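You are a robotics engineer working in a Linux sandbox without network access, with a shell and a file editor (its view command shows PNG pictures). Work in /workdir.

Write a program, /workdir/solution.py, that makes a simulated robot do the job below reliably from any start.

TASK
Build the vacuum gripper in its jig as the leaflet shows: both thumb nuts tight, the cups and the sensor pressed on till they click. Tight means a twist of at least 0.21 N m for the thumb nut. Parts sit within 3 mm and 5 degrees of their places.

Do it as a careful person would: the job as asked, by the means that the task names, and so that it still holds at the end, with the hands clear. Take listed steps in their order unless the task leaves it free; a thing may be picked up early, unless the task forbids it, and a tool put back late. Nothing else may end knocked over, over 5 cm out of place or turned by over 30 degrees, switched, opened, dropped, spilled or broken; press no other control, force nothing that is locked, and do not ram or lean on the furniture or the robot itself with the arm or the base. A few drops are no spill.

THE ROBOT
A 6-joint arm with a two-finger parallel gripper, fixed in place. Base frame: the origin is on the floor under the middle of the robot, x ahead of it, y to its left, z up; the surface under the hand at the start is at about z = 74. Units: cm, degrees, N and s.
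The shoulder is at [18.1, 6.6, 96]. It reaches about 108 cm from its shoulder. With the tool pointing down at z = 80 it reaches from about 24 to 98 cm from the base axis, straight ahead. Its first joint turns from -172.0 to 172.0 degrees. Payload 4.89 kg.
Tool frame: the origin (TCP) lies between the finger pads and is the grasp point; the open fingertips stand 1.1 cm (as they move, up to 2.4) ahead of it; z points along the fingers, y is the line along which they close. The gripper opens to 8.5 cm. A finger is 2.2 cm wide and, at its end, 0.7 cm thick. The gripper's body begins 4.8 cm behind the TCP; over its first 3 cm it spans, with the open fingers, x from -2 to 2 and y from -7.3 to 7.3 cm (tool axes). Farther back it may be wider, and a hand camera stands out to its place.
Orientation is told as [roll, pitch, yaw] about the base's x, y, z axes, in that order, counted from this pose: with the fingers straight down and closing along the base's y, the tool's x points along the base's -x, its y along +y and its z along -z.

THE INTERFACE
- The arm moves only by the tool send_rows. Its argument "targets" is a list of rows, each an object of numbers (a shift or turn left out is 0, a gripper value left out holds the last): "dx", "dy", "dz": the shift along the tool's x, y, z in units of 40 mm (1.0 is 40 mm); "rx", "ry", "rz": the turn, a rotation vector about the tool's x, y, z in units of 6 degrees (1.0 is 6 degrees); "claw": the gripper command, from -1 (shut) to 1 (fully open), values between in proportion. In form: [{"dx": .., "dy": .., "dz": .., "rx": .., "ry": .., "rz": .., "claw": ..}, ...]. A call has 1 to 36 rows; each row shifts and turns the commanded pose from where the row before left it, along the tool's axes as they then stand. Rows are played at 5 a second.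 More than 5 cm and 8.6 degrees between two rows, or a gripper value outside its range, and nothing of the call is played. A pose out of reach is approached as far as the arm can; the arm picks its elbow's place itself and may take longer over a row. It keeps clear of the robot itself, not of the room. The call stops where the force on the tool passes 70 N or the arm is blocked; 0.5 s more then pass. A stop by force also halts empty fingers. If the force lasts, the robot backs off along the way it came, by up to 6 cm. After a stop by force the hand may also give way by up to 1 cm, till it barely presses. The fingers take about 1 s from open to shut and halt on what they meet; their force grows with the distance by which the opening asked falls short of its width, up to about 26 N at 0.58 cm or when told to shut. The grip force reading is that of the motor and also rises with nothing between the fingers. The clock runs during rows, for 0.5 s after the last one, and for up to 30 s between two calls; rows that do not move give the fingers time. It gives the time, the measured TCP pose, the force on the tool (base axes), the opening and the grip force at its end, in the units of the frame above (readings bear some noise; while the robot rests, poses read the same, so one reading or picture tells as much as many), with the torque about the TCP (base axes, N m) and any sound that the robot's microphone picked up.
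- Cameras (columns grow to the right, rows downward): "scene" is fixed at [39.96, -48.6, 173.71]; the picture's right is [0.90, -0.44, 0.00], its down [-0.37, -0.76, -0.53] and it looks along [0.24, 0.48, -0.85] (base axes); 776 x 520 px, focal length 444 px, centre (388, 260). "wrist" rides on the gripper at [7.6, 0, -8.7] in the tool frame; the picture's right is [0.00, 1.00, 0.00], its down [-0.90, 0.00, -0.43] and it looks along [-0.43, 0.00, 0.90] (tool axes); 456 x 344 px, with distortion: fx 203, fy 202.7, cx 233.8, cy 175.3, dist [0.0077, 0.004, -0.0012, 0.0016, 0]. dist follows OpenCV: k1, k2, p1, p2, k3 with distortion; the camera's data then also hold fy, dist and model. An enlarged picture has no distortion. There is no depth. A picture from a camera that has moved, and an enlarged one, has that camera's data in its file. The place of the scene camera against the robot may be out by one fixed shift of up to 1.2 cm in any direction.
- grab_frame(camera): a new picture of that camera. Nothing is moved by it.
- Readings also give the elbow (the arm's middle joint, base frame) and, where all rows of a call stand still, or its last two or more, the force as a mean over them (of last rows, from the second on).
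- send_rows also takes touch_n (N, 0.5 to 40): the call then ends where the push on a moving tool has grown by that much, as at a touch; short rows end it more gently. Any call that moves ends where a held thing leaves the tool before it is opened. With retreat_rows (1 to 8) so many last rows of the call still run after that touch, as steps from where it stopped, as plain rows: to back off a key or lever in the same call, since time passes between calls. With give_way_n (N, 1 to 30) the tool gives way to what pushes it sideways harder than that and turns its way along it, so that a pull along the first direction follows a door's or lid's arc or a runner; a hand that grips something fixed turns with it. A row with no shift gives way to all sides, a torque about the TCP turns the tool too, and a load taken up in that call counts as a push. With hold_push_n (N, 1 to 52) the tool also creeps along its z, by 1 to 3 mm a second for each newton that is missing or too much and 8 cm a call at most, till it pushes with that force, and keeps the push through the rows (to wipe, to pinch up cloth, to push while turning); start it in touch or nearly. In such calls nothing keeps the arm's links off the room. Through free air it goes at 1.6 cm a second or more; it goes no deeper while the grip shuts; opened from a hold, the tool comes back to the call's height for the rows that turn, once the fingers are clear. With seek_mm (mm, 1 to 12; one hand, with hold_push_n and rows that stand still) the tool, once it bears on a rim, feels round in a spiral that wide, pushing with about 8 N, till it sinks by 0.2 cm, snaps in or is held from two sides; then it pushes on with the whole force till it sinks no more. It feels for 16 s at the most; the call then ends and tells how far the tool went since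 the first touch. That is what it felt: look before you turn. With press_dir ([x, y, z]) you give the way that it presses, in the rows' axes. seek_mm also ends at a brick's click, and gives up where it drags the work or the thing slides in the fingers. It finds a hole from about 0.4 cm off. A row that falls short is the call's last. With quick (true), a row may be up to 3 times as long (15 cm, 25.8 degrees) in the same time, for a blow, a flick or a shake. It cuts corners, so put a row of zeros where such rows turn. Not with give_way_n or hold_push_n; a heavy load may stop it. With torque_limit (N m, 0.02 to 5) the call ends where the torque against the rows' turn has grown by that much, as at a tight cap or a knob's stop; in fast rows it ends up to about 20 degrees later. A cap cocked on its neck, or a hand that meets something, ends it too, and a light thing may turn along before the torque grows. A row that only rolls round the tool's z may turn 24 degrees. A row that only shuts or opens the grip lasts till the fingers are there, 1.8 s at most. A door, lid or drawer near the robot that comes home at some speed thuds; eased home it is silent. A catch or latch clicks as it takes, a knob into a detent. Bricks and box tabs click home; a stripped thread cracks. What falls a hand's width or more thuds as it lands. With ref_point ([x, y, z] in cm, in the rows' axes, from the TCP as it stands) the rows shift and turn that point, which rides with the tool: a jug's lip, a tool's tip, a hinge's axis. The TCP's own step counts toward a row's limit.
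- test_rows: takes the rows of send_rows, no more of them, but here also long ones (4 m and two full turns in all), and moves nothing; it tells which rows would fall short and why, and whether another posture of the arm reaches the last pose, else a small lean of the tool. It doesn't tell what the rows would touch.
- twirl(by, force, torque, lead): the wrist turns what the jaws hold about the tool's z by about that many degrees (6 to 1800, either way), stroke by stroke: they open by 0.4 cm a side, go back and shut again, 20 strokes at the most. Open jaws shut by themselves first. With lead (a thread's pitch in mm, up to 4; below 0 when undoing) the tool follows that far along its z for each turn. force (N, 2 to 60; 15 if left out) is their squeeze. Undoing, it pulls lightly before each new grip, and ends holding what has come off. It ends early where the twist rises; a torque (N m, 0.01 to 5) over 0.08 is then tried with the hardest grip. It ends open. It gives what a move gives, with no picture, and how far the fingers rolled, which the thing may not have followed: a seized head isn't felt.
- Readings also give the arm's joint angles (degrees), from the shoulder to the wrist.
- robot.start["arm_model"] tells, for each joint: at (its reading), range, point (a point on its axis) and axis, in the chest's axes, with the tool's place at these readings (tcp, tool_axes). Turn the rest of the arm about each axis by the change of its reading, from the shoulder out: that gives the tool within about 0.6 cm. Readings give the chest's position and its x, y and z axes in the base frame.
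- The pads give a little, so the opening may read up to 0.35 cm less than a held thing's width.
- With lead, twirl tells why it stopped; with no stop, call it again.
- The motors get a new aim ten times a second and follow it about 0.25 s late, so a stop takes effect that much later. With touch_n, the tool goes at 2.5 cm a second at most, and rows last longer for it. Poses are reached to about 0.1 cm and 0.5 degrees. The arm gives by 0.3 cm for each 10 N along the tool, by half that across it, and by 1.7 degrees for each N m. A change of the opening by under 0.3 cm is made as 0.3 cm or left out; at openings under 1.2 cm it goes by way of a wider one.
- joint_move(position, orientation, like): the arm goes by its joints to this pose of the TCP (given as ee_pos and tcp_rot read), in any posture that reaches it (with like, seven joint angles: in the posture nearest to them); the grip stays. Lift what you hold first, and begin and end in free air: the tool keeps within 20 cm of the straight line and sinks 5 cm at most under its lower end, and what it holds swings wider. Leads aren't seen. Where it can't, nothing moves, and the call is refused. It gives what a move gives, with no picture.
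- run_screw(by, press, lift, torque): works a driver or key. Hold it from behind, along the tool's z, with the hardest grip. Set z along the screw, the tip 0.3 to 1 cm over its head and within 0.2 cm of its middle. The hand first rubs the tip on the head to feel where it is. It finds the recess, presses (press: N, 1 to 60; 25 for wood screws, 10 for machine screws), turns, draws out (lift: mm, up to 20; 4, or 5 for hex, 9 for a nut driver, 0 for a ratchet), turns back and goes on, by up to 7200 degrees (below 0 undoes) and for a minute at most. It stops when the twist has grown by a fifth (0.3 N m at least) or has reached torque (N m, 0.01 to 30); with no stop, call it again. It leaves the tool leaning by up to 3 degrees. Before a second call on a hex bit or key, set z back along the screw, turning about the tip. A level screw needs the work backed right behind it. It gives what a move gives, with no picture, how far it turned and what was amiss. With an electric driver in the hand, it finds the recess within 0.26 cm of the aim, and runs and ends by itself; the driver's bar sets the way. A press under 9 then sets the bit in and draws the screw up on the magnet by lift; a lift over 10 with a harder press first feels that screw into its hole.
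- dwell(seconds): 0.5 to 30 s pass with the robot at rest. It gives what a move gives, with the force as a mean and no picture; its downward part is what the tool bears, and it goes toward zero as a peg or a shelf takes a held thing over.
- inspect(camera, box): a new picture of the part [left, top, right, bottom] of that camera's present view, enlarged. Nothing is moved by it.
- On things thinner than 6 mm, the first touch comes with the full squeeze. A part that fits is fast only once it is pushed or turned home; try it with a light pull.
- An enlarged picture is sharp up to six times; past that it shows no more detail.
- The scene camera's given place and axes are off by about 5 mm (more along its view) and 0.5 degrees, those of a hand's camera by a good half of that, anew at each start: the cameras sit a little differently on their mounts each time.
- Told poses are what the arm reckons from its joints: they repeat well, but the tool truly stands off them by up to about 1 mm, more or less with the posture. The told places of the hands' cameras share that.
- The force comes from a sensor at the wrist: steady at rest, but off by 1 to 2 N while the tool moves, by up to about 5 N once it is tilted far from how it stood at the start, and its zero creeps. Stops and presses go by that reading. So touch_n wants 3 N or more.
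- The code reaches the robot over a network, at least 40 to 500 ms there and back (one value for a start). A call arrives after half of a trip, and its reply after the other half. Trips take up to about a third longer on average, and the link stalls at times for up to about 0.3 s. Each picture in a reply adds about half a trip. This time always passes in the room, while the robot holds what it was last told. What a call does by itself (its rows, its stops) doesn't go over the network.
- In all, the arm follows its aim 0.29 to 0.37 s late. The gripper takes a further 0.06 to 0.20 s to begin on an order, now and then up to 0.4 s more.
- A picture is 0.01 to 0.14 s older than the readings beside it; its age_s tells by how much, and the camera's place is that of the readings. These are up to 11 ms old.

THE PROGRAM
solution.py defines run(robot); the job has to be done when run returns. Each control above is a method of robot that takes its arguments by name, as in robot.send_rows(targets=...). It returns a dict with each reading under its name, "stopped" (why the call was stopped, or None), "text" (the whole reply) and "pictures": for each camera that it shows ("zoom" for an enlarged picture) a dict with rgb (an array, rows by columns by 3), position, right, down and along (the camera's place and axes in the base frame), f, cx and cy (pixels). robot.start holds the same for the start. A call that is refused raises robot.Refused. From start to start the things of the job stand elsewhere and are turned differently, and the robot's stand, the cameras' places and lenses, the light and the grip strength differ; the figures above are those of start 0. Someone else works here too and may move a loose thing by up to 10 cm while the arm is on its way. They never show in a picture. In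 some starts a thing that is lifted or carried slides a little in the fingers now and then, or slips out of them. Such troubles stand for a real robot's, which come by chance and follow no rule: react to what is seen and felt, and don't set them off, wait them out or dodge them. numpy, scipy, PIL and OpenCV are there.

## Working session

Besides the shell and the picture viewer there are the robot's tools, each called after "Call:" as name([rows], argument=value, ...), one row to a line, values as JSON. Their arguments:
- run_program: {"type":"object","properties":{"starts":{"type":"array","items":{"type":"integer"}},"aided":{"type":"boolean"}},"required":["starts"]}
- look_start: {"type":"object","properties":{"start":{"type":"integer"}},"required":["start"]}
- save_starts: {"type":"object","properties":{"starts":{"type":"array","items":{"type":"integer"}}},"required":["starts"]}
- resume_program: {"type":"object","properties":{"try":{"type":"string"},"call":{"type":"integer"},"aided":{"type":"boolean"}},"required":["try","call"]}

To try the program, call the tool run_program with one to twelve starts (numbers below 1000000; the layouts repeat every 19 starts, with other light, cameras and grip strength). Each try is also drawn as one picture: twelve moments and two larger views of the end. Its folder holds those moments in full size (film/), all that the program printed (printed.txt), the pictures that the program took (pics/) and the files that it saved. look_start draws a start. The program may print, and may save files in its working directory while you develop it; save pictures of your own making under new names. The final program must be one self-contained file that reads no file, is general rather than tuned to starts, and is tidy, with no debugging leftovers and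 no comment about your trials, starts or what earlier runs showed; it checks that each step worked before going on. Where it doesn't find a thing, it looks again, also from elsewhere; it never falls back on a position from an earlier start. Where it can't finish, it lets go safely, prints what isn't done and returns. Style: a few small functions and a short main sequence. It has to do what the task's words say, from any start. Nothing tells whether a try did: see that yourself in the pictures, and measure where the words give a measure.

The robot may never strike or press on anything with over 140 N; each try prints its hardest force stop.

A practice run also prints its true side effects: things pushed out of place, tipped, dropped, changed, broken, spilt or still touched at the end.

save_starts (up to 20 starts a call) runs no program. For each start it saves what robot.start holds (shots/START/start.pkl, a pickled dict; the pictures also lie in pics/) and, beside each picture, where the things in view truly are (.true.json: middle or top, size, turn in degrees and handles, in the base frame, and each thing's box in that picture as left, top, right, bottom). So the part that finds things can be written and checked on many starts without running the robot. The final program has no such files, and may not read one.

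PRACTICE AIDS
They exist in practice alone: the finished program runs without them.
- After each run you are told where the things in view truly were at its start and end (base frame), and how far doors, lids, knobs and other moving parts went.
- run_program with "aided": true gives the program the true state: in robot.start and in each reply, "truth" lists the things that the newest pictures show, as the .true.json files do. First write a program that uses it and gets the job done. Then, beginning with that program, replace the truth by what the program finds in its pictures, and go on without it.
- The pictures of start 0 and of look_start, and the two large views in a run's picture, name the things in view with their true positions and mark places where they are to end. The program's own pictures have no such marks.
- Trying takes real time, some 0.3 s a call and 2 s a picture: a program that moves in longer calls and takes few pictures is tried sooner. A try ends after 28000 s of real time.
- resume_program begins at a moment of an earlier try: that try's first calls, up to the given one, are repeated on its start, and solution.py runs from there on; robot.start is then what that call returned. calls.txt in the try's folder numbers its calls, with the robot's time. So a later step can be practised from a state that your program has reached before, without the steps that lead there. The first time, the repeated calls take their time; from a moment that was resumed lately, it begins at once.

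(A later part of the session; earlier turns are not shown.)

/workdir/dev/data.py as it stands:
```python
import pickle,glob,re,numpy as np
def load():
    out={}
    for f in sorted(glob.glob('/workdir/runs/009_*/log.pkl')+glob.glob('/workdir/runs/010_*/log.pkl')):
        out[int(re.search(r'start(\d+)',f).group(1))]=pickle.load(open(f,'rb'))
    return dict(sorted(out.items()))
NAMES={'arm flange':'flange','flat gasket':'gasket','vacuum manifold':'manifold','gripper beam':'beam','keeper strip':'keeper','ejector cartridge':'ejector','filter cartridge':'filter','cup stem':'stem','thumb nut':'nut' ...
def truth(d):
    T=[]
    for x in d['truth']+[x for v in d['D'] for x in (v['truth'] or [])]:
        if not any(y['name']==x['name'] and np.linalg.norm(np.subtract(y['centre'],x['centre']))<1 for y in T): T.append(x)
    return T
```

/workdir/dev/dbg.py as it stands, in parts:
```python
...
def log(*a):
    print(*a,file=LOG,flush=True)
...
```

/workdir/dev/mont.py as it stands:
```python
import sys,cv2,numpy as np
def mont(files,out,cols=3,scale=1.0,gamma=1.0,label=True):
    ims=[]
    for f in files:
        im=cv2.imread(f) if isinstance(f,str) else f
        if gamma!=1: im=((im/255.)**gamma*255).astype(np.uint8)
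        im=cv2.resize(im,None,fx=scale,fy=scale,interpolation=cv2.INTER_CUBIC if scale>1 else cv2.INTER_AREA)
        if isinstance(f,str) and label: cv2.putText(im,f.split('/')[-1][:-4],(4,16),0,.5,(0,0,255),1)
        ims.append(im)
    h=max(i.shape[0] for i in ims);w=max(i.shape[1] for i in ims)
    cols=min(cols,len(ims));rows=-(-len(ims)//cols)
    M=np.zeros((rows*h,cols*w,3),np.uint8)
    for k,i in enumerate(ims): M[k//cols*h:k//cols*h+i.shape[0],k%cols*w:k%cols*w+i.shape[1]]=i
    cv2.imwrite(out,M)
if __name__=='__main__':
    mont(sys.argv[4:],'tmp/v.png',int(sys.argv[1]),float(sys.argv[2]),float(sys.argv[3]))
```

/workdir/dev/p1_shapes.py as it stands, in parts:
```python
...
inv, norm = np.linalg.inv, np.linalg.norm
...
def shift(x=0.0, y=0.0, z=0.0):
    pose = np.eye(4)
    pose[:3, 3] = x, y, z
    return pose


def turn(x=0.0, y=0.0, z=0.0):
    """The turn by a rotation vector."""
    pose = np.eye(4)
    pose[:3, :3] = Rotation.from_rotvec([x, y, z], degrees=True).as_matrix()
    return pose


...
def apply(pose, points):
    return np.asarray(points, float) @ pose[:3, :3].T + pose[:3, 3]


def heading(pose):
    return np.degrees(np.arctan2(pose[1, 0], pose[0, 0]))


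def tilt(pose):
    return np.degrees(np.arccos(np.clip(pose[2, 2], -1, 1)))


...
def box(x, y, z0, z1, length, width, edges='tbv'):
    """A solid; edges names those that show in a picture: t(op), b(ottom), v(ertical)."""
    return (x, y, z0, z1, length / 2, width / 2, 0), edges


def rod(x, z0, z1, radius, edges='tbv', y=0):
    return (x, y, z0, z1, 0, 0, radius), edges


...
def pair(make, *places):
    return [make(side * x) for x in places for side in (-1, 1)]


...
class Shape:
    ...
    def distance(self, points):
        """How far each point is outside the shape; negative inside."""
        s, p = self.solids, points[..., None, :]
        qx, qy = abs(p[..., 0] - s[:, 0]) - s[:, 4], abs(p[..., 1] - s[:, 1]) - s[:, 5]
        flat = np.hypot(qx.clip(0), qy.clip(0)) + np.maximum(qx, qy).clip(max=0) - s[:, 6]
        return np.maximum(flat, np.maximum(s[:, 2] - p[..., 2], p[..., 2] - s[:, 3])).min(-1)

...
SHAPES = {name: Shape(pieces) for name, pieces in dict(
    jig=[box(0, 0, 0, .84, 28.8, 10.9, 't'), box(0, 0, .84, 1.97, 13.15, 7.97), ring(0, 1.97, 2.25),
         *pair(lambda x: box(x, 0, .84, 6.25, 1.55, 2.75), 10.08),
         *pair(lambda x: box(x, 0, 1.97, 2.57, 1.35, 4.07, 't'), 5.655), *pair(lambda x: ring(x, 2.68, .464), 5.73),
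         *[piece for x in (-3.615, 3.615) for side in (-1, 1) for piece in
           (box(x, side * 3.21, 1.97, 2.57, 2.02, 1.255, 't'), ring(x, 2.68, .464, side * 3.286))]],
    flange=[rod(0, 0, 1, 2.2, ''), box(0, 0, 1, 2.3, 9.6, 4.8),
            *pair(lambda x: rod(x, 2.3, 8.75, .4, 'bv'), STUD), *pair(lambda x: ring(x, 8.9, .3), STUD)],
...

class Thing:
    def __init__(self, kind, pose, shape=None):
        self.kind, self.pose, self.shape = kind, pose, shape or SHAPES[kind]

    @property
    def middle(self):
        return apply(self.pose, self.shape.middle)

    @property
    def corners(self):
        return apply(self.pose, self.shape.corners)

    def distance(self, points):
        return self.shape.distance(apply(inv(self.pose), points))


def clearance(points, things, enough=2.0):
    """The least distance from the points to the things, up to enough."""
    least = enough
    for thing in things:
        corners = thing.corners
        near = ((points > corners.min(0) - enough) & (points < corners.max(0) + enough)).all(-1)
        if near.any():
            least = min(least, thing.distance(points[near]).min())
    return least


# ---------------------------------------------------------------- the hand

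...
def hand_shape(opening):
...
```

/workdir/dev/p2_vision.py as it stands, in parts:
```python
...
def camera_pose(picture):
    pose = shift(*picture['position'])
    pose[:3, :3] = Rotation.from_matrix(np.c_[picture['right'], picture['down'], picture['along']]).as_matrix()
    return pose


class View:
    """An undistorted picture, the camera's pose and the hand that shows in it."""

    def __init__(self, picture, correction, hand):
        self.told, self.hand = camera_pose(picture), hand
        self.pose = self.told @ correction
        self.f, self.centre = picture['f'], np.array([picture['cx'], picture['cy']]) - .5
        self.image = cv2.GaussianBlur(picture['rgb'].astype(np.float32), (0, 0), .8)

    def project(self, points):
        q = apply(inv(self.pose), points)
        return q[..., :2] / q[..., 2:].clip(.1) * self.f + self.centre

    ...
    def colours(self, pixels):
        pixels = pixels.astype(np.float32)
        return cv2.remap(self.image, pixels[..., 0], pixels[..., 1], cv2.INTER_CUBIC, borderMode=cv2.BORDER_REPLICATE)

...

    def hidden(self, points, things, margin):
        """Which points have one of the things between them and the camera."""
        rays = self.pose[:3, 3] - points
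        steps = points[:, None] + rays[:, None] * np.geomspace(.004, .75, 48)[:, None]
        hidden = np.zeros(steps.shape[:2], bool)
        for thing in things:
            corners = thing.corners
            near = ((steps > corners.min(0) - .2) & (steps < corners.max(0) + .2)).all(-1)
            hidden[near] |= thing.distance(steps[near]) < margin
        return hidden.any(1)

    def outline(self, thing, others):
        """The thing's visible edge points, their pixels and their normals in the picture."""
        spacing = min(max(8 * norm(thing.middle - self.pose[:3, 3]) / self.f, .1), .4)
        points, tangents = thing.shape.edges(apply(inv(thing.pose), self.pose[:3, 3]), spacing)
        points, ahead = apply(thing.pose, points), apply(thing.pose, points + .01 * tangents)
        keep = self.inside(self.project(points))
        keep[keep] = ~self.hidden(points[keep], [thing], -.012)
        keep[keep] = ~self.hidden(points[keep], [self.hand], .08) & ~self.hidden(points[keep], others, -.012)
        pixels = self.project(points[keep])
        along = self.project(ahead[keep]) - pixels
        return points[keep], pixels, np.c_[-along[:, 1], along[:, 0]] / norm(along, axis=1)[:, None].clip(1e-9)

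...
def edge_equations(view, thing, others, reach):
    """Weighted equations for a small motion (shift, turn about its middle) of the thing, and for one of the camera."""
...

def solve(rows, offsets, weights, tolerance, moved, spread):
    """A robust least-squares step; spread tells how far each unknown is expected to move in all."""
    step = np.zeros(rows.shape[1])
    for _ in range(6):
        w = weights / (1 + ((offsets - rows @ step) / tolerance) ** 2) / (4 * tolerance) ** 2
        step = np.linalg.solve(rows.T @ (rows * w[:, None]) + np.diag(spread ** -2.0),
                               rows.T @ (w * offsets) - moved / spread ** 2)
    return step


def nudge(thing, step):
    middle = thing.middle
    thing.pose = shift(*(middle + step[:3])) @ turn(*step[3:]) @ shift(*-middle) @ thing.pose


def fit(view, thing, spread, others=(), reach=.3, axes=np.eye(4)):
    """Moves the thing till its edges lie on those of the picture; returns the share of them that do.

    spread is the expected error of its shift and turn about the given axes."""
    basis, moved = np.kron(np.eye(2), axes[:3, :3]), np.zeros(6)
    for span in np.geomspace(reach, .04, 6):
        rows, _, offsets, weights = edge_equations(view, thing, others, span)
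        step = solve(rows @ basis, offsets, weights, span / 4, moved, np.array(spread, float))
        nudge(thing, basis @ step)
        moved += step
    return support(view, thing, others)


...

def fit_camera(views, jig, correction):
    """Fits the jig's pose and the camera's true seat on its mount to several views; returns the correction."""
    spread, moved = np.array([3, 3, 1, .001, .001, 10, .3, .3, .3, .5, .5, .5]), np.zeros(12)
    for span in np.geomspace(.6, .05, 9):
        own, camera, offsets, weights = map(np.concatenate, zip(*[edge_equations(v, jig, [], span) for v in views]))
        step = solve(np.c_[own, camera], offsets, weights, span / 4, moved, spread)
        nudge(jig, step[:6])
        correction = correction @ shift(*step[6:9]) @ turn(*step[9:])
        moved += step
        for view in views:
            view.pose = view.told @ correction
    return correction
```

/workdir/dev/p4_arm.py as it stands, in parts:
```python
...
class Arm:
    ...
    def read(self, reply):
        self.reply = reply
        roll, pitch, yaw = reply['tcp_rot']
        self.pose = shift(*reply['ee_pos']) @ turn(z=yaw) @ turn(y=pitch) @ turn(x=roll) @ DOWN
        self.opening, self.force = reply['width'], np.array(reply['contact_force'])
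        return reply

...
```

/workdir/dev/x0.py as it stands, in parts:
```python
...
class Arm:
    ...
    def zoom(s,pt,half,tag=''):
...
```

View /workdir/tmp/v.png

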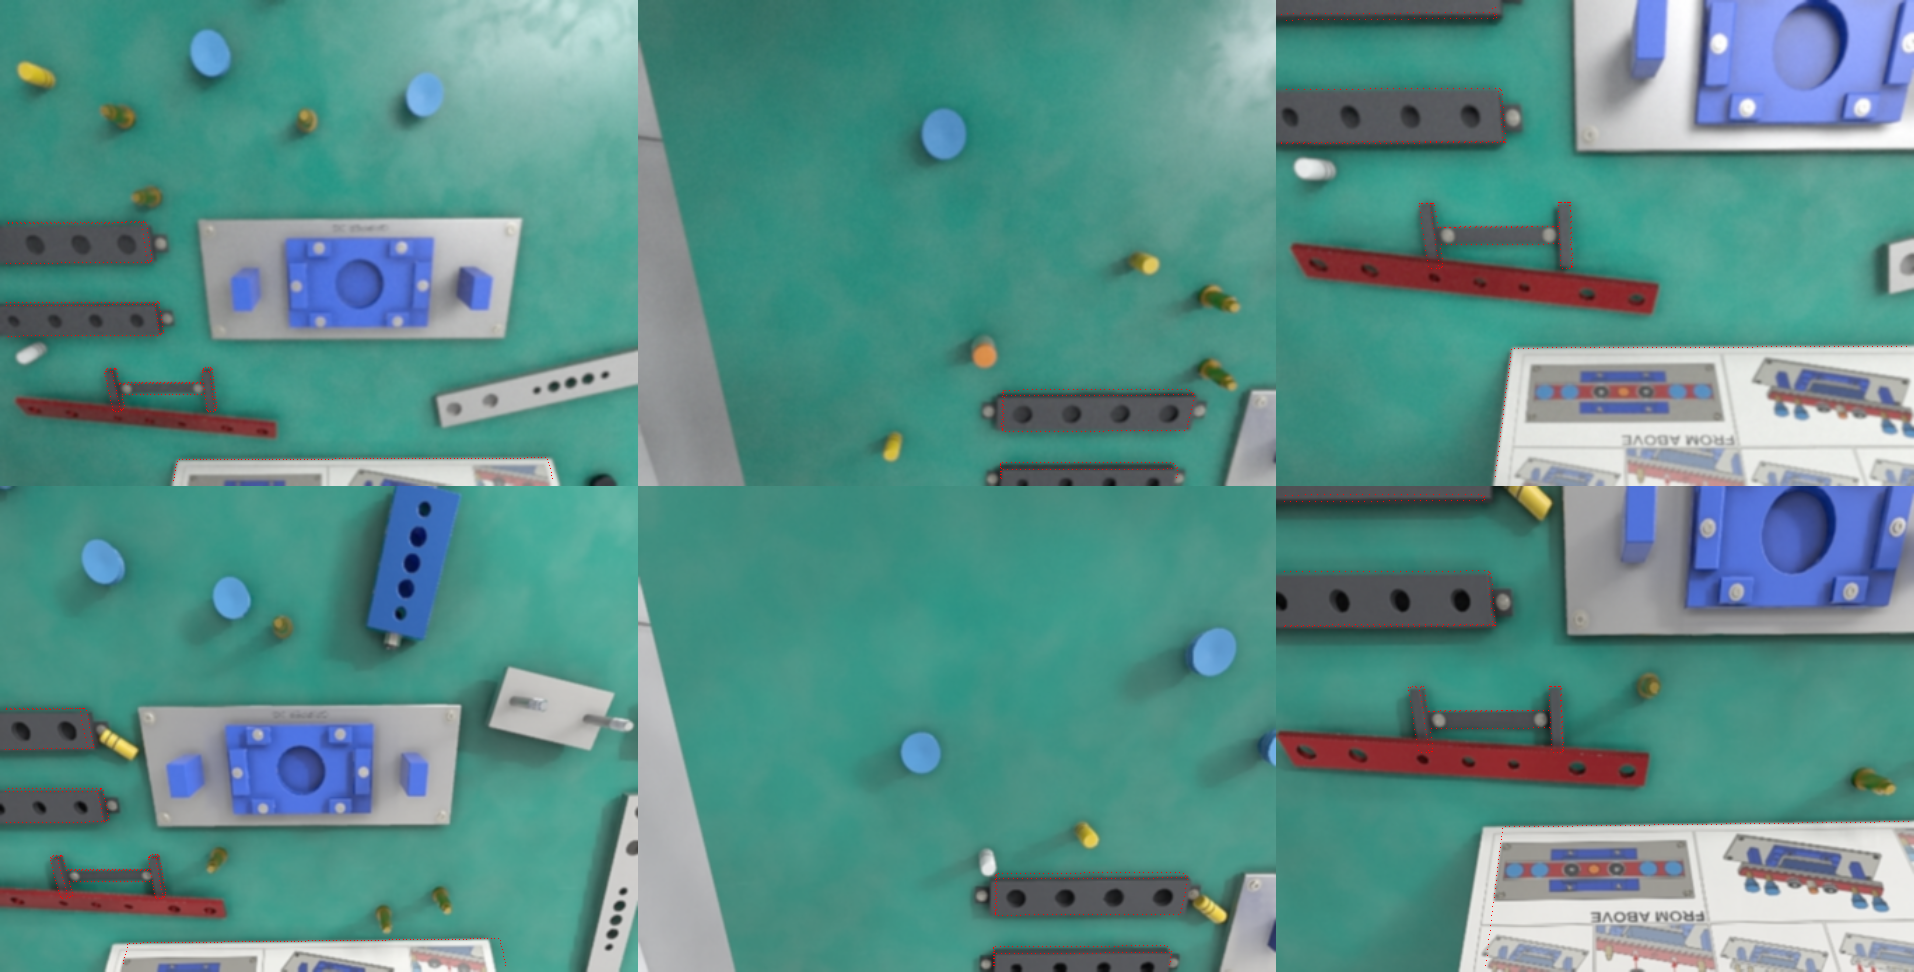

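```bash
cd /workdir
ls runs/008_start1 | head -70 | tr '\n' ' '; python3 dev/mont.py 4 0.65 1 runs/008_start1/d0{13,14,15,17,29,30,31,49,50,51,57,58}*.jpg
```

```text
calls.txt d001_flange_seen.jpg d002_flange_shut.jpg d003_flange_hover.jpg d004_flange_check.jpg d005_gasket_seen.jpg d006_gasket_shut.jpg d007_gasket_hover.jpg d008_gasket_check.jpg d009_manifold_seen.jpg d010_manifold_shut.jpg d011_manifold_hover.jpg d012_manifold_check.jpg d013_ejector_seen.jpg d014_ejector_shut.jpg d015_ejector_hover.jpg d016_ejector_check.jpg d017_filter_seen.jpg d018_filter_shut.jpg d019_filter_hover.jpg d020_filter_check.jpg d021_ejector_seen.jpg d022_ejector_shut.jpg d023_ejector_hover.jpg d024_ejector_check.jpg d025_beam_seen.jpg d026_beam_shut.jpg d027_beam_hover.jpg d028_beam_check.jpg d029_stem_seen.jpg d030_stem_shut.jpg d031_stem_hover.jpg d032_stem_check.jpg d033_stem_seen.jpg d034_stem_shut.jpg d035_stem_hover.jpg d036_stem_check.jpg d037_stem_seen.jpg d038_stem_shut.jpg d039_stem_hover.jpg d040_stem_check.jpg d041_stem_seen.jpg d042_stem_shut.jpg d043_stem_hover.jpg d044_stem_check.jpg d045_keeper_seen.jpg d046_keeper_shut.jpg d047_keeper_hover.jpg d048_keeper_check.jpg d049_nut_seen.jpg d050_nut_shut.jpg d051_nut_hover.jpg d052_nut_check.jpg d053_nut_seen.jpg d054_nut_shut.jpg d055_nut_hover.jpg d056_nut_check.jpg d057_cup_seen.jpg d058_cup_shut.jpg d059_cup_hover.jpg d060_cup_check.jpg d061_cup_seen.jpg d062_cup_shut.jpg d063_cup_hover.jpg d064_cup_check.jpg d065_sensor_seen.jpg d066_sensor_shut.jpg d067_sensor_hover.jpg d068_sensor_check.jpg film 
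```

View /workdir/tmp/v.png

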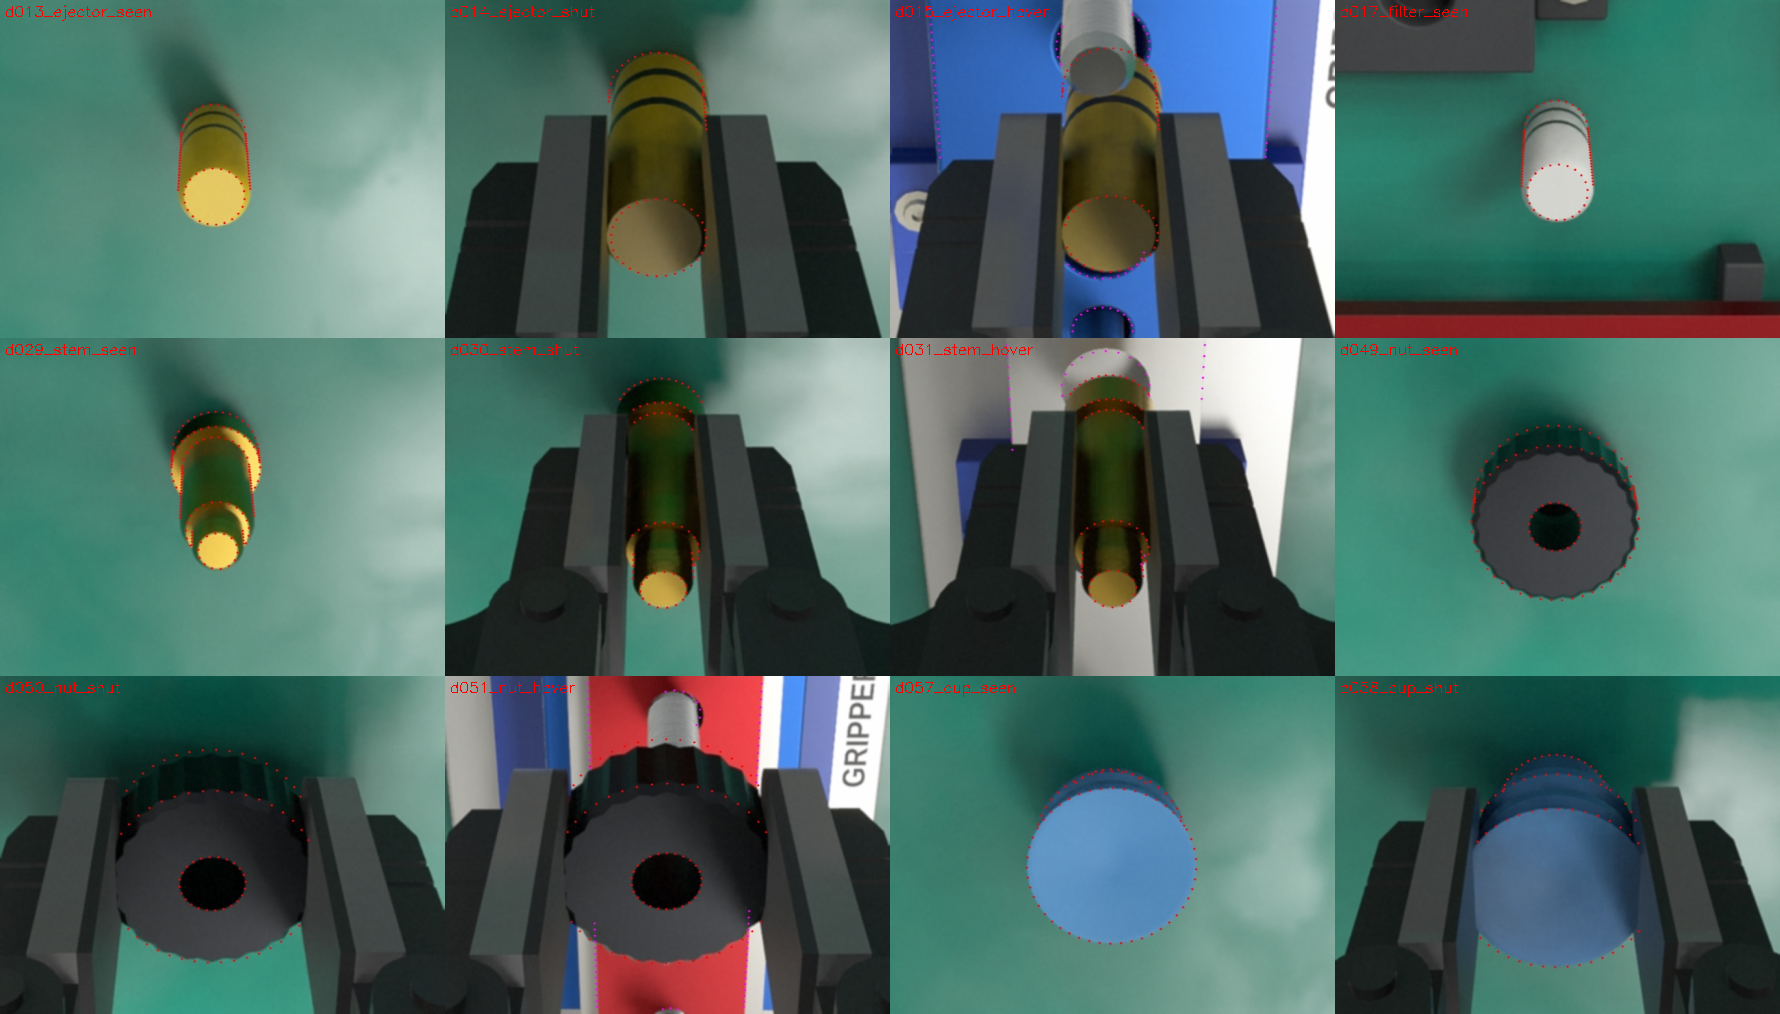

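```bash
cd /workdir && grep -n "seen ejector" runs/008_start1/log.txt | head -2; cat > tmp/o.py <<'E'
import json,glob
exec(open('dev/p1_shapes.py').read()+open('dev/p2_vision.py').read())
fs=sorted(glob.glob('runs/008_start1/pics/*zoom.json'))
for f in fs:
    c=json.load(open(f))
    if np.hypot(c['position'][0]-41.6,c['position'][1]+10.1)<9:
        c['rgb']=cv2.imread(f[:-4]+'png')[:,:,::-1]
        V=View(c,np.eye(4),Thing('hand',shift(z=500),hand_shape(8)));t=Thing('ejector',shift(41.6,-10.1,74))
        s=fit(V,t,[.3,.3,.01,.01,.01,.01],[],.3);d=V.pose[:2,3]-t.pose[:2,3];d/=norm(d)
        z=np.arange(0,1.5,.04);P=np.c_[np.tile(t.pose[:2,3]+.6*d,(len(z),1)),74+z]
        print(f,round(s,2),[(round(a,2),int(b)) for a,b in zip(z,V.colours(V.project(P)[None])[0,:,1])])
E
python3 tmp/o.py | sed 's/np.float64//g' | cut -c1-700
```

```text
35:seen ejector (41.64 -10.15 74.00|0.0 0.0 -5.0) 0.92
55:seen ejector (68.22 -27.57 74.30|-0.0 -0.0 -40.0) 0.80
runs/008_start1/pics/092_zoom.json 0.95 [((0.0), 48), ((0.04), 54), ((0.08), 58), ((0.12), 59), ((0.16), 59), ((0.2), 59), ((0.24), 59), ((0.28), 60), ((0.32), 59), ((0.36), 53), ((0.4), 41), ((0.44), 28), ((0.48), 24), ((0.52), 30), ((0.56), 43), ((0.6), 55), ((0.64), 61), ((0.68), 64), ((0.72), 65), ((0.76), 66), ((0.8), 66), ((0.84), 67), ((0.88), 68), ((0.92), 69), ((0.96), 70), ((1.0), 71), ((1.04), 67), ((1.08), 57), ((1.12), 43), ((1.16), 31), ((1.2), 30), ((1.24), 42), ((1.28), 56), ((1.32), 68), ((1.36), 73), ((1.4), 73), ((1.44), 73), ((1.48), 73)]
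runs/008_start1/pics/096_zoom.json 0.78 [((0.0), 34), ((0.04), 32), ((0.08), 29), ((0.12), 30), ((0.16), 45), ((0.2), 50), ((0.24), 48), ((0.28), 46), ((0.32), 46), ((0.36), 46), ((0.4), 47), ((0.44), 48), ((0.48), 47), ((0.52), 36), ((0.56), 14), ((0.6), 11), ((0.64), 11), ((0.68), 20), ((0.72), 46), ((0.76), 51), ((0.8), 51), ((0.84), 52), ((0.88), 52), ((0.92), 52), ((0.96), 51), ((1.0), 52), ((1.04), 52), ((1.08), 52), ((1.12), 54), ((1.16), 54), ((1.2), 52), ((1.24), 23), ((1.28), 9), ((1.32), 9), ((1.36), 14), ((1.4), 44), ((1.44), 56), ((1.48), 55)]
```

```bash
cd /workdir && python3 - <<'E'
s=open('dev/p1_shapes.py').read()
s=s.replace('''    flange=[rod(0, 0, 1, 2.2''','''    stands=[box(-27.5, -3.4, 0, 1.2, 16, 3), box(-27.5, -3.4, 0, .7, 18.6, 1.5), box(-27.5, 3.7, 0, 1.2, 16.8, 3.4),
            box(-27.5, 3.7, 0, .7, 19.4, 1.5), box(-20.5, -11, 0, .4, 10, 1.2), box(36.5, 4, 0, .4, 5.6, 1.2),
            *pair(lambda x: box(x - 20.5, -11, 0, 1, .8, 4.5), 5), *pair(lambda x: box(x + 36.5, 4, 0, 1, .8, 6.2), 2.8)],
    leaflet=[box(0, 0, -.3, 0, 29.7, 42)],
    flange=[rod(0, 0, 1, 2.2''')
s=s.replace('''class Thing:
    def __init__(self, kind, pose, shape=None):
        self.kind, self.pose, self.shape = kind, pose, shape or SHAPES[kind]
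''','''class Thing:
    def __init__(self, kind, pose, shape=None):
        self.kind, self.pose, self.shape, self.merit = kind, pose, shape or SHAPES[kind], 0

    @property
    def wires(self):
        return apply(self.pose, self.shape.wires)
''')
a=s.index('def clearance');b=s.index('# ---------------------------------------------------------------- the hand')
s=s[:a]+'''    def nearest(self, points, enough):
        """The least distance of the points, up to enough."""
        corners = self.corners
        near = ((points > corners.min(0) - enough) & (points < corners.max(0) + enough)).all(-1)
        return self.distance(points[near]).min(initial=enough)


def clearance(thing, others, enough=2.0):
    """The least gap between the thing and the others, up to enough; negative where they overlap."""
    wires, least = thing.wires, enough
    low, high = wires.min(0) - enough, wires.max(0) + enough
    for other in others:
        corners = other.corners
        if (corners.max(0) > low).all() and (corners.min(0) < high).all():
            least = min(least, other.nearest(wires, enough), thing.nearest(other.wires, enough))
    return least


def resting(kind, rotation, spot):
    """The thing so turned, with its middle over the spot and its lowest point level with it."""
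    thing = Thing(kind, rotation)
    thing.pose = shift(*(spot - np.r_[thing.middle[:2], thing.wires[:, 2].min()])) @ rotation
    return thing


'''+s[b:]
s=s.replace("        return self.shape.distance(apply(inv(self.pose), points))\n\n\n    def nearest","        return self.shape.distance(apply(inv(self.pose), points))\n\n    def nearest")
open('dev/p1_shapes.py','w').write(s)

s=open('dev/p2_vision.py').read()
a=s.index('class View:');b=s.index('    def hidden(self')
s=s[:a]+'''class Camera:
    def __init__(self, pose, f, centre, size):
        self.pose, self.f, self.centre, self.size = pose, f, centre, np.array(size)

    @property
    def eye(self):
        return self.pose[:3, 3]

    def project(self, points):
        q = apply(inv(self.pose), points)
        return q[..., :2] / q[..., 2:].clip(.1) * self.f + self.centre

    def on_level(self, pixels, z):
        """Where the pixels' lines of sight meet a level plane."""
        rays = ((pixels - self.centre) / self.f) @ self.pose[:3, :2].T + self.pose[:3, 2]
        return self.eye + rays * (z - self.eye[2]) / rays[..., 2:].clip(max=-.1)

    def inside(self, pixels, margin=3):
        return ((pixels > margin) & (pixels < self.size - margin - 1)).all(-1)

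    def scale(self, thing):
        """Pixels to the cm at the thing."""
        return self.f / norm(thing.middle - self.eye)

    def silhouette(self, things, grow=0):
        mask = np.zeros(self.size[::-1], np.uint8)
        for thing in things:
            for hull in thing.shape.hulls:
                hull = apply(thing.pose, hull)
                hull = hull[(hull - self.eye) @ self.pose[:3, 2] > .5]
                if len(hull):
                    pixels = cv2.convexHull(np.round(self.project(hull) * 8).astype(np.int32))
                    cv2.fillConvexPoly(mask, pixels, 1, shift=3)
        return cv2.dilate(mask, np.ones((2 * grow + 1,) * 2)) > 0


class View(Camera):
    """An undistorted picture, and the hand that shows in it."""

    def __init__(self, picture, correction, hand):
        self.told, self.hand = camera_pose(picture), hand
        self.image = cv2.GaussianBlur(picture['rgb'].astype(np.float32), (0, 0), .8)
        centre = np.array([picture['cx'], picture['cy']]) - .5
        super().__init__(self.told @ correction, picture['f'], centre, self.image.shape[1::-1])

    def colours(self, pixels):
        pixels = pixels.astype(np.float32)
        return cv2.remap(self.image, pixels[..., 0], pixels[..., 1], cv2.INTER_CUBIC, borderMode=cv2.BORDER_REPLICATE)

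'''+s[b:]
s=s.replace("rays = self.pose[:3, 3] - points","rays = self.eye - points")
s=s.replace("min(max(8 * norm(thing.middle - self.pose[:3, 3]) / self.f, .1), .4)","np.clip(8 / self.scale(thing), .1, .4)")
s=s.replace("apply(inv(thing.pose), self.pose[:3, 3])","apply(inv(thing.pose), self.eye)")
a=s.index('def fit(view');b=s.index('def fit_camera')
s=s[:a]+'''def fit(views, thing, spread, others=(), reach=.3, axes=np.eye(4)):
    """Moves the thing till its edges lie on those of the pictures; returns the share of them that do in the last.

    spread is the expected error of its shift and turn about the given axes."""
    basis, moved = np.kron(np.eye(2), axes[:3, :3]), np.zeros(6)
    for span in np.geomspace(reach, .04, 6):
        rows, _, offsets, weights = all_equations(views, thing, others, span)
        step = solve(rows @ basis, offsets, weights, span / 4, moved, np.array(spread, float))
        nudge(thing, basis @ step)
        moved += step
    return support(views[-1], thing, others)


def support(view, thing, others=()):
    _, _, offsets, weights = edge_equations(view, thing, others, .12)
    return float((weights * (abs(offsets) < max(.04, 1.2 / view.scale(thing)))).sum() / max(len(offsets), 20))


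'''+s[b:]
s=s.replace('''def solve(''','''def all_equations(views, thing, others, reach):
    return map(np.concatenate, zip(*[edge_equations(view, thing, others, reach) for view in views]))


def solve(''')
s=s.replace("map(np.concatenate, zip(*[edge_equations(v, jig, [], span) for v in views]))","all_equations(views, jig, others, span)").replace("def fit_camera(views, jig, correction)","def fit_camera(views, jig, others, correction)")
open('dev/p2_vision.py','w').write(s)
E
cat > dev/p3_find.py <<'E'


# ---------------------------------------------------------------- finding things in pictures

# Each paint's ranges of log(red / green), log(blue / green) and log(green / the table's green).
PAINTS = dict(table=(-9, -.33, -.42, -.02, -9, 9), violet=(-.42, .3, .5, 9, -9, 9), navy=(-9, -.42, .35, 9, -9, 9),
              sky=(-1.2, -.28, .1, .55, -.9, 9), grey=(-.3, .25, -.25, .25, -.55, 9), black=(-.45, .3, -.3, .3, -9, -.35),
              red=(.6, 9, -.45, .6, -9, 9), orange=(.38, 1.3, -9, -.4, -9, 9), yellow=(-.2, .35, -9, -.5, -9, 9),
              brass=(-9, .4, -9, -.45, -9, 9))
PAINT_OF = dict(keeper='red', manifold='navy', beam='grey', flange='grey', gasket='black', sensor='orange',
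                cup='sky', stem='brass', ejector='yellow', filter='grey', nut='black')
HIDES = dict(jig=('grey', 'navy', 'sky'), stands=('grey', 'black'))
UNKNOWN = .4


def paints(view):
    """A mask for each paint."""
    logs = np.log(view.image.clip(0) + 3)
    red, blue, light = logs[..., 0] - logs[..., 1], logs[..., 2] - logs[..., 1], logs[..., 1]
    green = (red < -.4) & (blue > -.5) & (blue < .05)
    if green.any():
        blue, light = blue - np.median(blue[green]) - .2, light - np.median(light[green])
    return {name: (red > a) & (red < b) & (blue > c) & (blue < d) & (light > e) & (light < f)
            for name, (a, b, c, d, e, f) in PAINTS.items()}


def blobs(mask, least):
    """The patches of at least so many pixels, the largest first, each as its pixels."""
    count, labels, stats, _ = cv2.connectedComponentsWithStats(mask.astype(np.uint8))
    order = sorted(range(1, count), key=lambda i: -stats[i, cv2.CC_STAT_AREA])
    return [np.argwhere(labels == i)[:, ::-1] for i in order if stats[i, cv2.CC_STAT_AREA] >= least]


def match(view, mask, guesses, span):
    """Slides each guess by up to span to where its silhouette covers the mask best; returns them, the best first."""
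    middle, size = guesses[0].middle, guesses[0].shape.size
    scale = np.clip(14 / size[1], 2.5, 9)
    slide = int(span * scale) + 1
    half = int((.6 * norm(size) + size[2] / 2 + .5) * scale) + slide
    above = Camera(shift(*view.eye) @ turn(x=180), scale * (view.eye[2] - middle[2]), 0, (2 * half + 1,) * 2)
    above.centre = half - above.project(middle)
    pixels = view.project(above.on_level(np.dstack(np.indices(above.size)[::-1]), middle[2])).astype(np.float32)
    plan = cv2.remap(mask.astype(np.float32), pixels[..., 0], pixels[..., 1], cv2.INTER_LINEAR, borderValue=UNKNOWN)
    for guess in guesses:
        inside = above.silhouette([guess])[slide:-slide, slide:-slide].astype(np.float32)
        border = cv2.dilate(inside, np.ones((5, 5))) - inside
        scores = cv2.matchTemplate(plan, inside / (inside.sum() + 1) - border / (border.sum() + 1), cv2.TM_CCORR)
        _, guess.merit, _, (column, row) = cv2.minMaxLoc(scores)
        guess.pose = shift((column - slide) / scale, (slide - row) / scale) @ guess.pose
    return sorted(guesses, key=lambda guess: -guess.merit)


def is_round(kind):
    return SHAPES[kind].size[0] < 4


def postures(kind):
    """The ways that a part may rest: for each a list of its turns, and how much less likely it is than upright."""
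    if is_round(kind):
        lying = [turn(z=yaw) @ turn(y=90) for yaw in range(0, 360, 20)]
        return [([np.eye(4)], 0), (lying, .1)] + [([turn(x=180)], .15)] * (kind in ('cup', 'nut', 'sensor'))
    rolls = dict(keeper=(-33, 33), flange=(-108, 108), manifold=(90,)).get(kind, ())
    step = 4 if SHAPES[kind].size[0] > 20 else 9
    return [([turn(z=yaw) @ turn(x=roll) for yaw in range(0, 180, step)], .1 * bool(roll)) for roll in (0, *rolls)]


def lift_onto(view, thing, fixed):
    """Slides the thing up its line of sight till it is no longer sunk in what stands there."""
    ray = view.eye - thing.middle
    if clearance(thing, fixed, .1) < -.15:
        while clearance(thing, fixed, .1) < -.03:
            thing.pose = shift(*(ray * .1 / ray[2])) @ thing.pose


def identify(view, mask, kind, pixels, level, fixed):
    """The part of this kind that explains a patch best."""
    patch = view.on_level(pixels, level + min(SHAPES[kind].size) / 2)
    spot, span = np.r_[patch.mean(0)[:2], level], np.clip(np.ptp(patch, axis=0).max() / 2, 2.5, 8)
    options = []
    for turns, doubt in postures(kind):
        part = match(view, mask, [resting(kind, rotation, spot) for rotation in turns], span)[0]
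        part.cover = part.merit
        if part.merit > .4:
            lift_onto(view, part, fixed)
            part.merit += fit([view], part, [.3, .3, .01, .01, .01, 4], fixed, .4) - doubt
        options.append(part)
    return max(options, key=lambda part: part.merit)


def detect(view, level, fixed):
    """The loose parts in a picture; level is the table's height and fixed is all else that may show."""
    masks, grow = paints(view), int(.3 * view.f / (view.eye[2] - level)) + 1
    table = np.zeros(view.size[::-1], np.uint8)
    for pixels in [np.vstack(patches) for patches in [blobs(masks['table'], 1000)] if patches]:
        cv2.fillConvexPoly(table, cv2.convexHull(pixels.astype(np.int32)), 1)
    unknown = {paint: (table == 0) | view.silhouette([view.hand], grow) for paint in PAINTS}
    for thing in fixed:
        shadow = view.silhouette([thing], grow)
        for paint in HIDES.get(thing.kind, PAINTS):
            unknown[paint] |= shadow
    found, taken = [], table < 0
    for kind, paint in PAINT_OF.items():
        shown = masks[paint] | masks['grey'] if kind == 'sensor' else masks[paint]
        least = .25 * min(SHAPES[kind].size[:2].prod(), 30) * (view.f / (view.eye[2] - level)) ** 2
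        for pixels in blobs(masks[paint] & ~unknown[paint] & ~taken, least):
            while len(pixels) > least:
                part = identify(view, np.where(unknown[paint] | taken, UNKNOWN, shown), kind, pixels, level, fixed)
                left = pixels[~view.silhouette([part], grow)[pixels[:, 1], pixels[:, 0]]]
                if part.merit < 1 or len(pixels) - len(left) < least:
                    break
                found.append(part)
                pixels = left
        if kind != 'stem':
            taken = view.silhouette(found, grow)
    return found


def find_jig(view, level):
    patches = blobs(cv2.morphologyEx(paints(view)['violet'].astype(np.uint8), cv2.MORPH_CLOSE, np.ones((3, 3))), 300)
    for pixels in patches[:3]:
        spot = view.on_level(pixels.mean(0), level + 2) - [0, 0, 2]
        guesses = [resting('jig', turn(z=yaw), spot) for yaw in range(45, 136, 3)]
        jig = match(view, ~paints(view)['table'], guesses, 3)[0]
        if fit([view], jig, [1, 1, .01, .01, .01, 3], reach=.5) > .6:
            return jig


def find_leaflet(view, jig):
    """The leaflet leans back behind the jig."""
    guesses = [Thing('leaflet', jig.pose @ shift(y=-19) @ turn(z=yaw - 90) @ turn(y=-61) @ shift(x=14.85))
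               for yaw in range(-10, 11)]
    return match(view, np.where(view.silhouette([view.hand], 2), UNKNOWN, ~paints(view)['table']), guesses, 6)[0]
E
cat > tmp/det.py <<'E'
import sys,time;sys.path.insert(0,'dev')
import data,mont,pickle
exec(''.join(open(f'dev/{f}.py').read() for f in('p1_shapes','p2_vision','p3_find')))
A=data.load();C=pickle.load(open('tmp/cal.pkl','rb'));R={};ims=[]
for k,d in A.items():
    if len(sys.argv)>1 and str(k) not in sys.argv[1:]: continue
    t0=time.time()
    Vs=[View(v['pic'],np.eye(4),Thing('hand',v['pose'],hand_shape(8.5))) for v in d['D']]
    jig=find_jig(Vs[0],74);leaf=find_leaflet(Vs[0],jig)
    fixed=[jig,Thing('stands',jig.pose),leaf]
    T=data.truth(d);good=[];bad=[];hit=set()
    for vi,V in enumerate(Vs[2:]):
        for p in detect(V,74,fixed):
            m=[i for i,x in enumerate(T) if data.NAMES[x['name']]==p.kind and norm(p.middle-x['centre'])<1.2 and abs(tilt(p.pose)-x['tilt'])<25]
            rec=(p.kind,vi,p.middle.round(1).tolist(),round(tilt(p.pose)),round(p.cover,2),round(p.merit,2))
            if m: hit.add(m[0]);good.append(rec)
            elif p.kind in('cup','sensor') and tilt(p.pose)<5: good.append(rec)
            else: bad.append(rec)
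    print(k,'%.1fs'%(time.time()-t0),(jig.pose-C[k][1])[:2,3].round(2),(apply(leaf.pose,[-14.85,0,0])-jig.pose[:3,3]).round(1),round(heading(leaf.pose)),round(leaf.merit,2),'missed',[(T[i]['name'],T[i]['centre']) for i in range(len(T)) if i not in hit],'bad',len(bad))
    R[k]=(good,bad)
pickle.dump(R,open('tmp/det.pkl','wb'))
for kind in PAINT_OF:
    g=np.array([r[4:] for k in R for r in R[k][0] if r[0]==kind]);b=np.array([r[4:] for k in R for r in R[k][1] if r[0]==kind]).reshape(-1,2)
    print(kind,len(g),np.percentile(g,[2,15,50],axis=0).T.round(2).tolist() if len(g) else '','bad',len(b),np.percentile(b,[50,100],axis=0).T.round(2).tolist() if len(b) else '')
E
python3 tmp/det.py
```

```text
0 4.7s [0.02 0.42] [12.6 -0.7  0. ] 10 0.41 missed [('flat gasket', [67.8, 38.2, 75.2]), ('gripper beam', [82.1, 23.9, 74.6])] bad 15
1 4.8s [-0.11 -0.11] [12.6  6.4  0. ] 10 0.37 missed [('flat gasket', [67.9, 37.9, 75.2]), ('gripper beam', [82.2, 21.3, 74.6])] bad 14
2 4.7s [-0.13 -0.14] [16.2  5.5  0. ] -10 0.37 missed [('flat gasket', [63.0, 18.5, 75.2]), ('keeper strip', [80.0, -38.4, 75.3]), ('cup stem', [82.5, -20.3, 76.2])] bad 14
3 4.1s [0.13 0.08] [12.6 -6.3  0. ] -9 0.39 missed [('flat gasket', [68.0, 28.5, 75.2]), ('keeper strip', [83.6, -28.2, 75.3])] bad 16
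4 4.8s [ 0.27 -0.06] [17.  -3.3  0. ] 9 0.37 missed [('flat gasket', [73.2, 48.3, 75.2])] bad 13
5 4.7s [0.2  0.02] [17.8  1.2  0. ] 4 0.36 missed [('flat gasket', [72.9, 48.1, 75.2])] bad 17
6 4.6s [0.97 0.19] [17.8  0.   0. ] 10 0.29 missed [('flat gasket', [78.0, 33.5, 75.2])] bad 10
7 3.5s [ 0.19 -0.18] [12.6  1.6  0. ] -10 0.45 missed [('flat gasket', [68.0, 33.5, 75.2]), ('cup stem', [87.5, 5.4, 76.2])] bad 10
8 4.5s [ 0.13 -0.15] [12.6 -3.2  0. ] -5 0.39 missed [('flat gasket', [67.6, 29.3, 75.2]), ('gripper beam', [85.4, 7.3, 74.6]), ('keeper strip', [84.1, -28.6, 75.3]), ('cup stem', [84.4, -11.4, 76.2])] bad 9
9 4.5s [-0.33  0.02] [17.4  1.2 -0. ] -3 0.42 missed [('flat gasket', [68.1, 28.0, 75.2])] bad 11
10 4.9s [0.04 0.16] [16.2 -6.  -0. ] 10 0.32 missed [('flat gasket', [73.0, 38.5, 75.2]), ('gripper beam', [88.3, 25.3, 74.6])] bad 26
11 4.8s [-0.11  0.08] [17.  -3.2 -0. ] -2 0.29 missed [('flat gasket', [83.0, 43.5, 75.2])] bad 10
12 5.1s [0.29 0.07] [16.6  6.4  0. ] 2 0.31 missed [('flat gasket', [77.5, 34.0, 75.2])] bad 16
13 4.6s [0.13 0.  ] [16.2 -6.4  0. ] 1 0.32 missed [('flat gasket', [77.7, 38.2, 75.2])] bad 10
17 4.2s [0.07 0.26] [16.2 -6.4  0. ] 3 0.34 missed [('flat gasket', [73.0, 43.5, 75.2])] bad 12
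18 4.0s [ 0.32 -0.04] [15. -2.  0.] 10 0.39 missed [('flat gasket', [73.3, 42.8, 75.2])] bad 12
keeper 14 [[0.47, 0.53, 0.74], [1.25, 1.38, 1.64]] bad 14 [[0.62, 0.74], [1.24, 1.39]]
manifold 29 [[0.53, 0.62, 0.78], [1.34, 1.57, 1.72]] bad 0 
beam 18 [[0.46, 0.63, 0.77], [1.11, 1.4, 1.58]] bad 6 [[0.64, 0.75], [1.25, 1.4]]
flange 23 [[0.52, 0.62, 0.84], [1.37, 1.57, 1.71]] bad 0 
gasket 0  bad 0 
sensor 23 [[0.52, 0.56, 0.65], [1.23, 1.43, 1.6]] bad 1 [[0.55, 0.55], [1.11, 1.11]]
cup 115 [[0.47, 0.75, 0.89], [1.32, 1.61, 1.79]] bad 0 
stem 109 [[0.48, 0.78, 0.82], [1.35, 1.63, 1.73]] bad 56 [[0.71, 0.87], [1.25, 1.44]]
ejector 57 [[0.5, 0.79, 0.84], [1.3, 1.65, 1.74]] bad 104 [[0.5, 0.82], [1.33, 1.66]]
filter 27 [[0.55, 0.72, 0.83], [1.42, 1.63, 1.72]] bad 24 [[0.5, 0.62], [1.09, 1.34]]
nut 56 [[0.53, 0.56, 0.6], [1.38, 1.5, 1.57]] bad 10 [[0.47, 0.71], [1.08, 1.44]]
```

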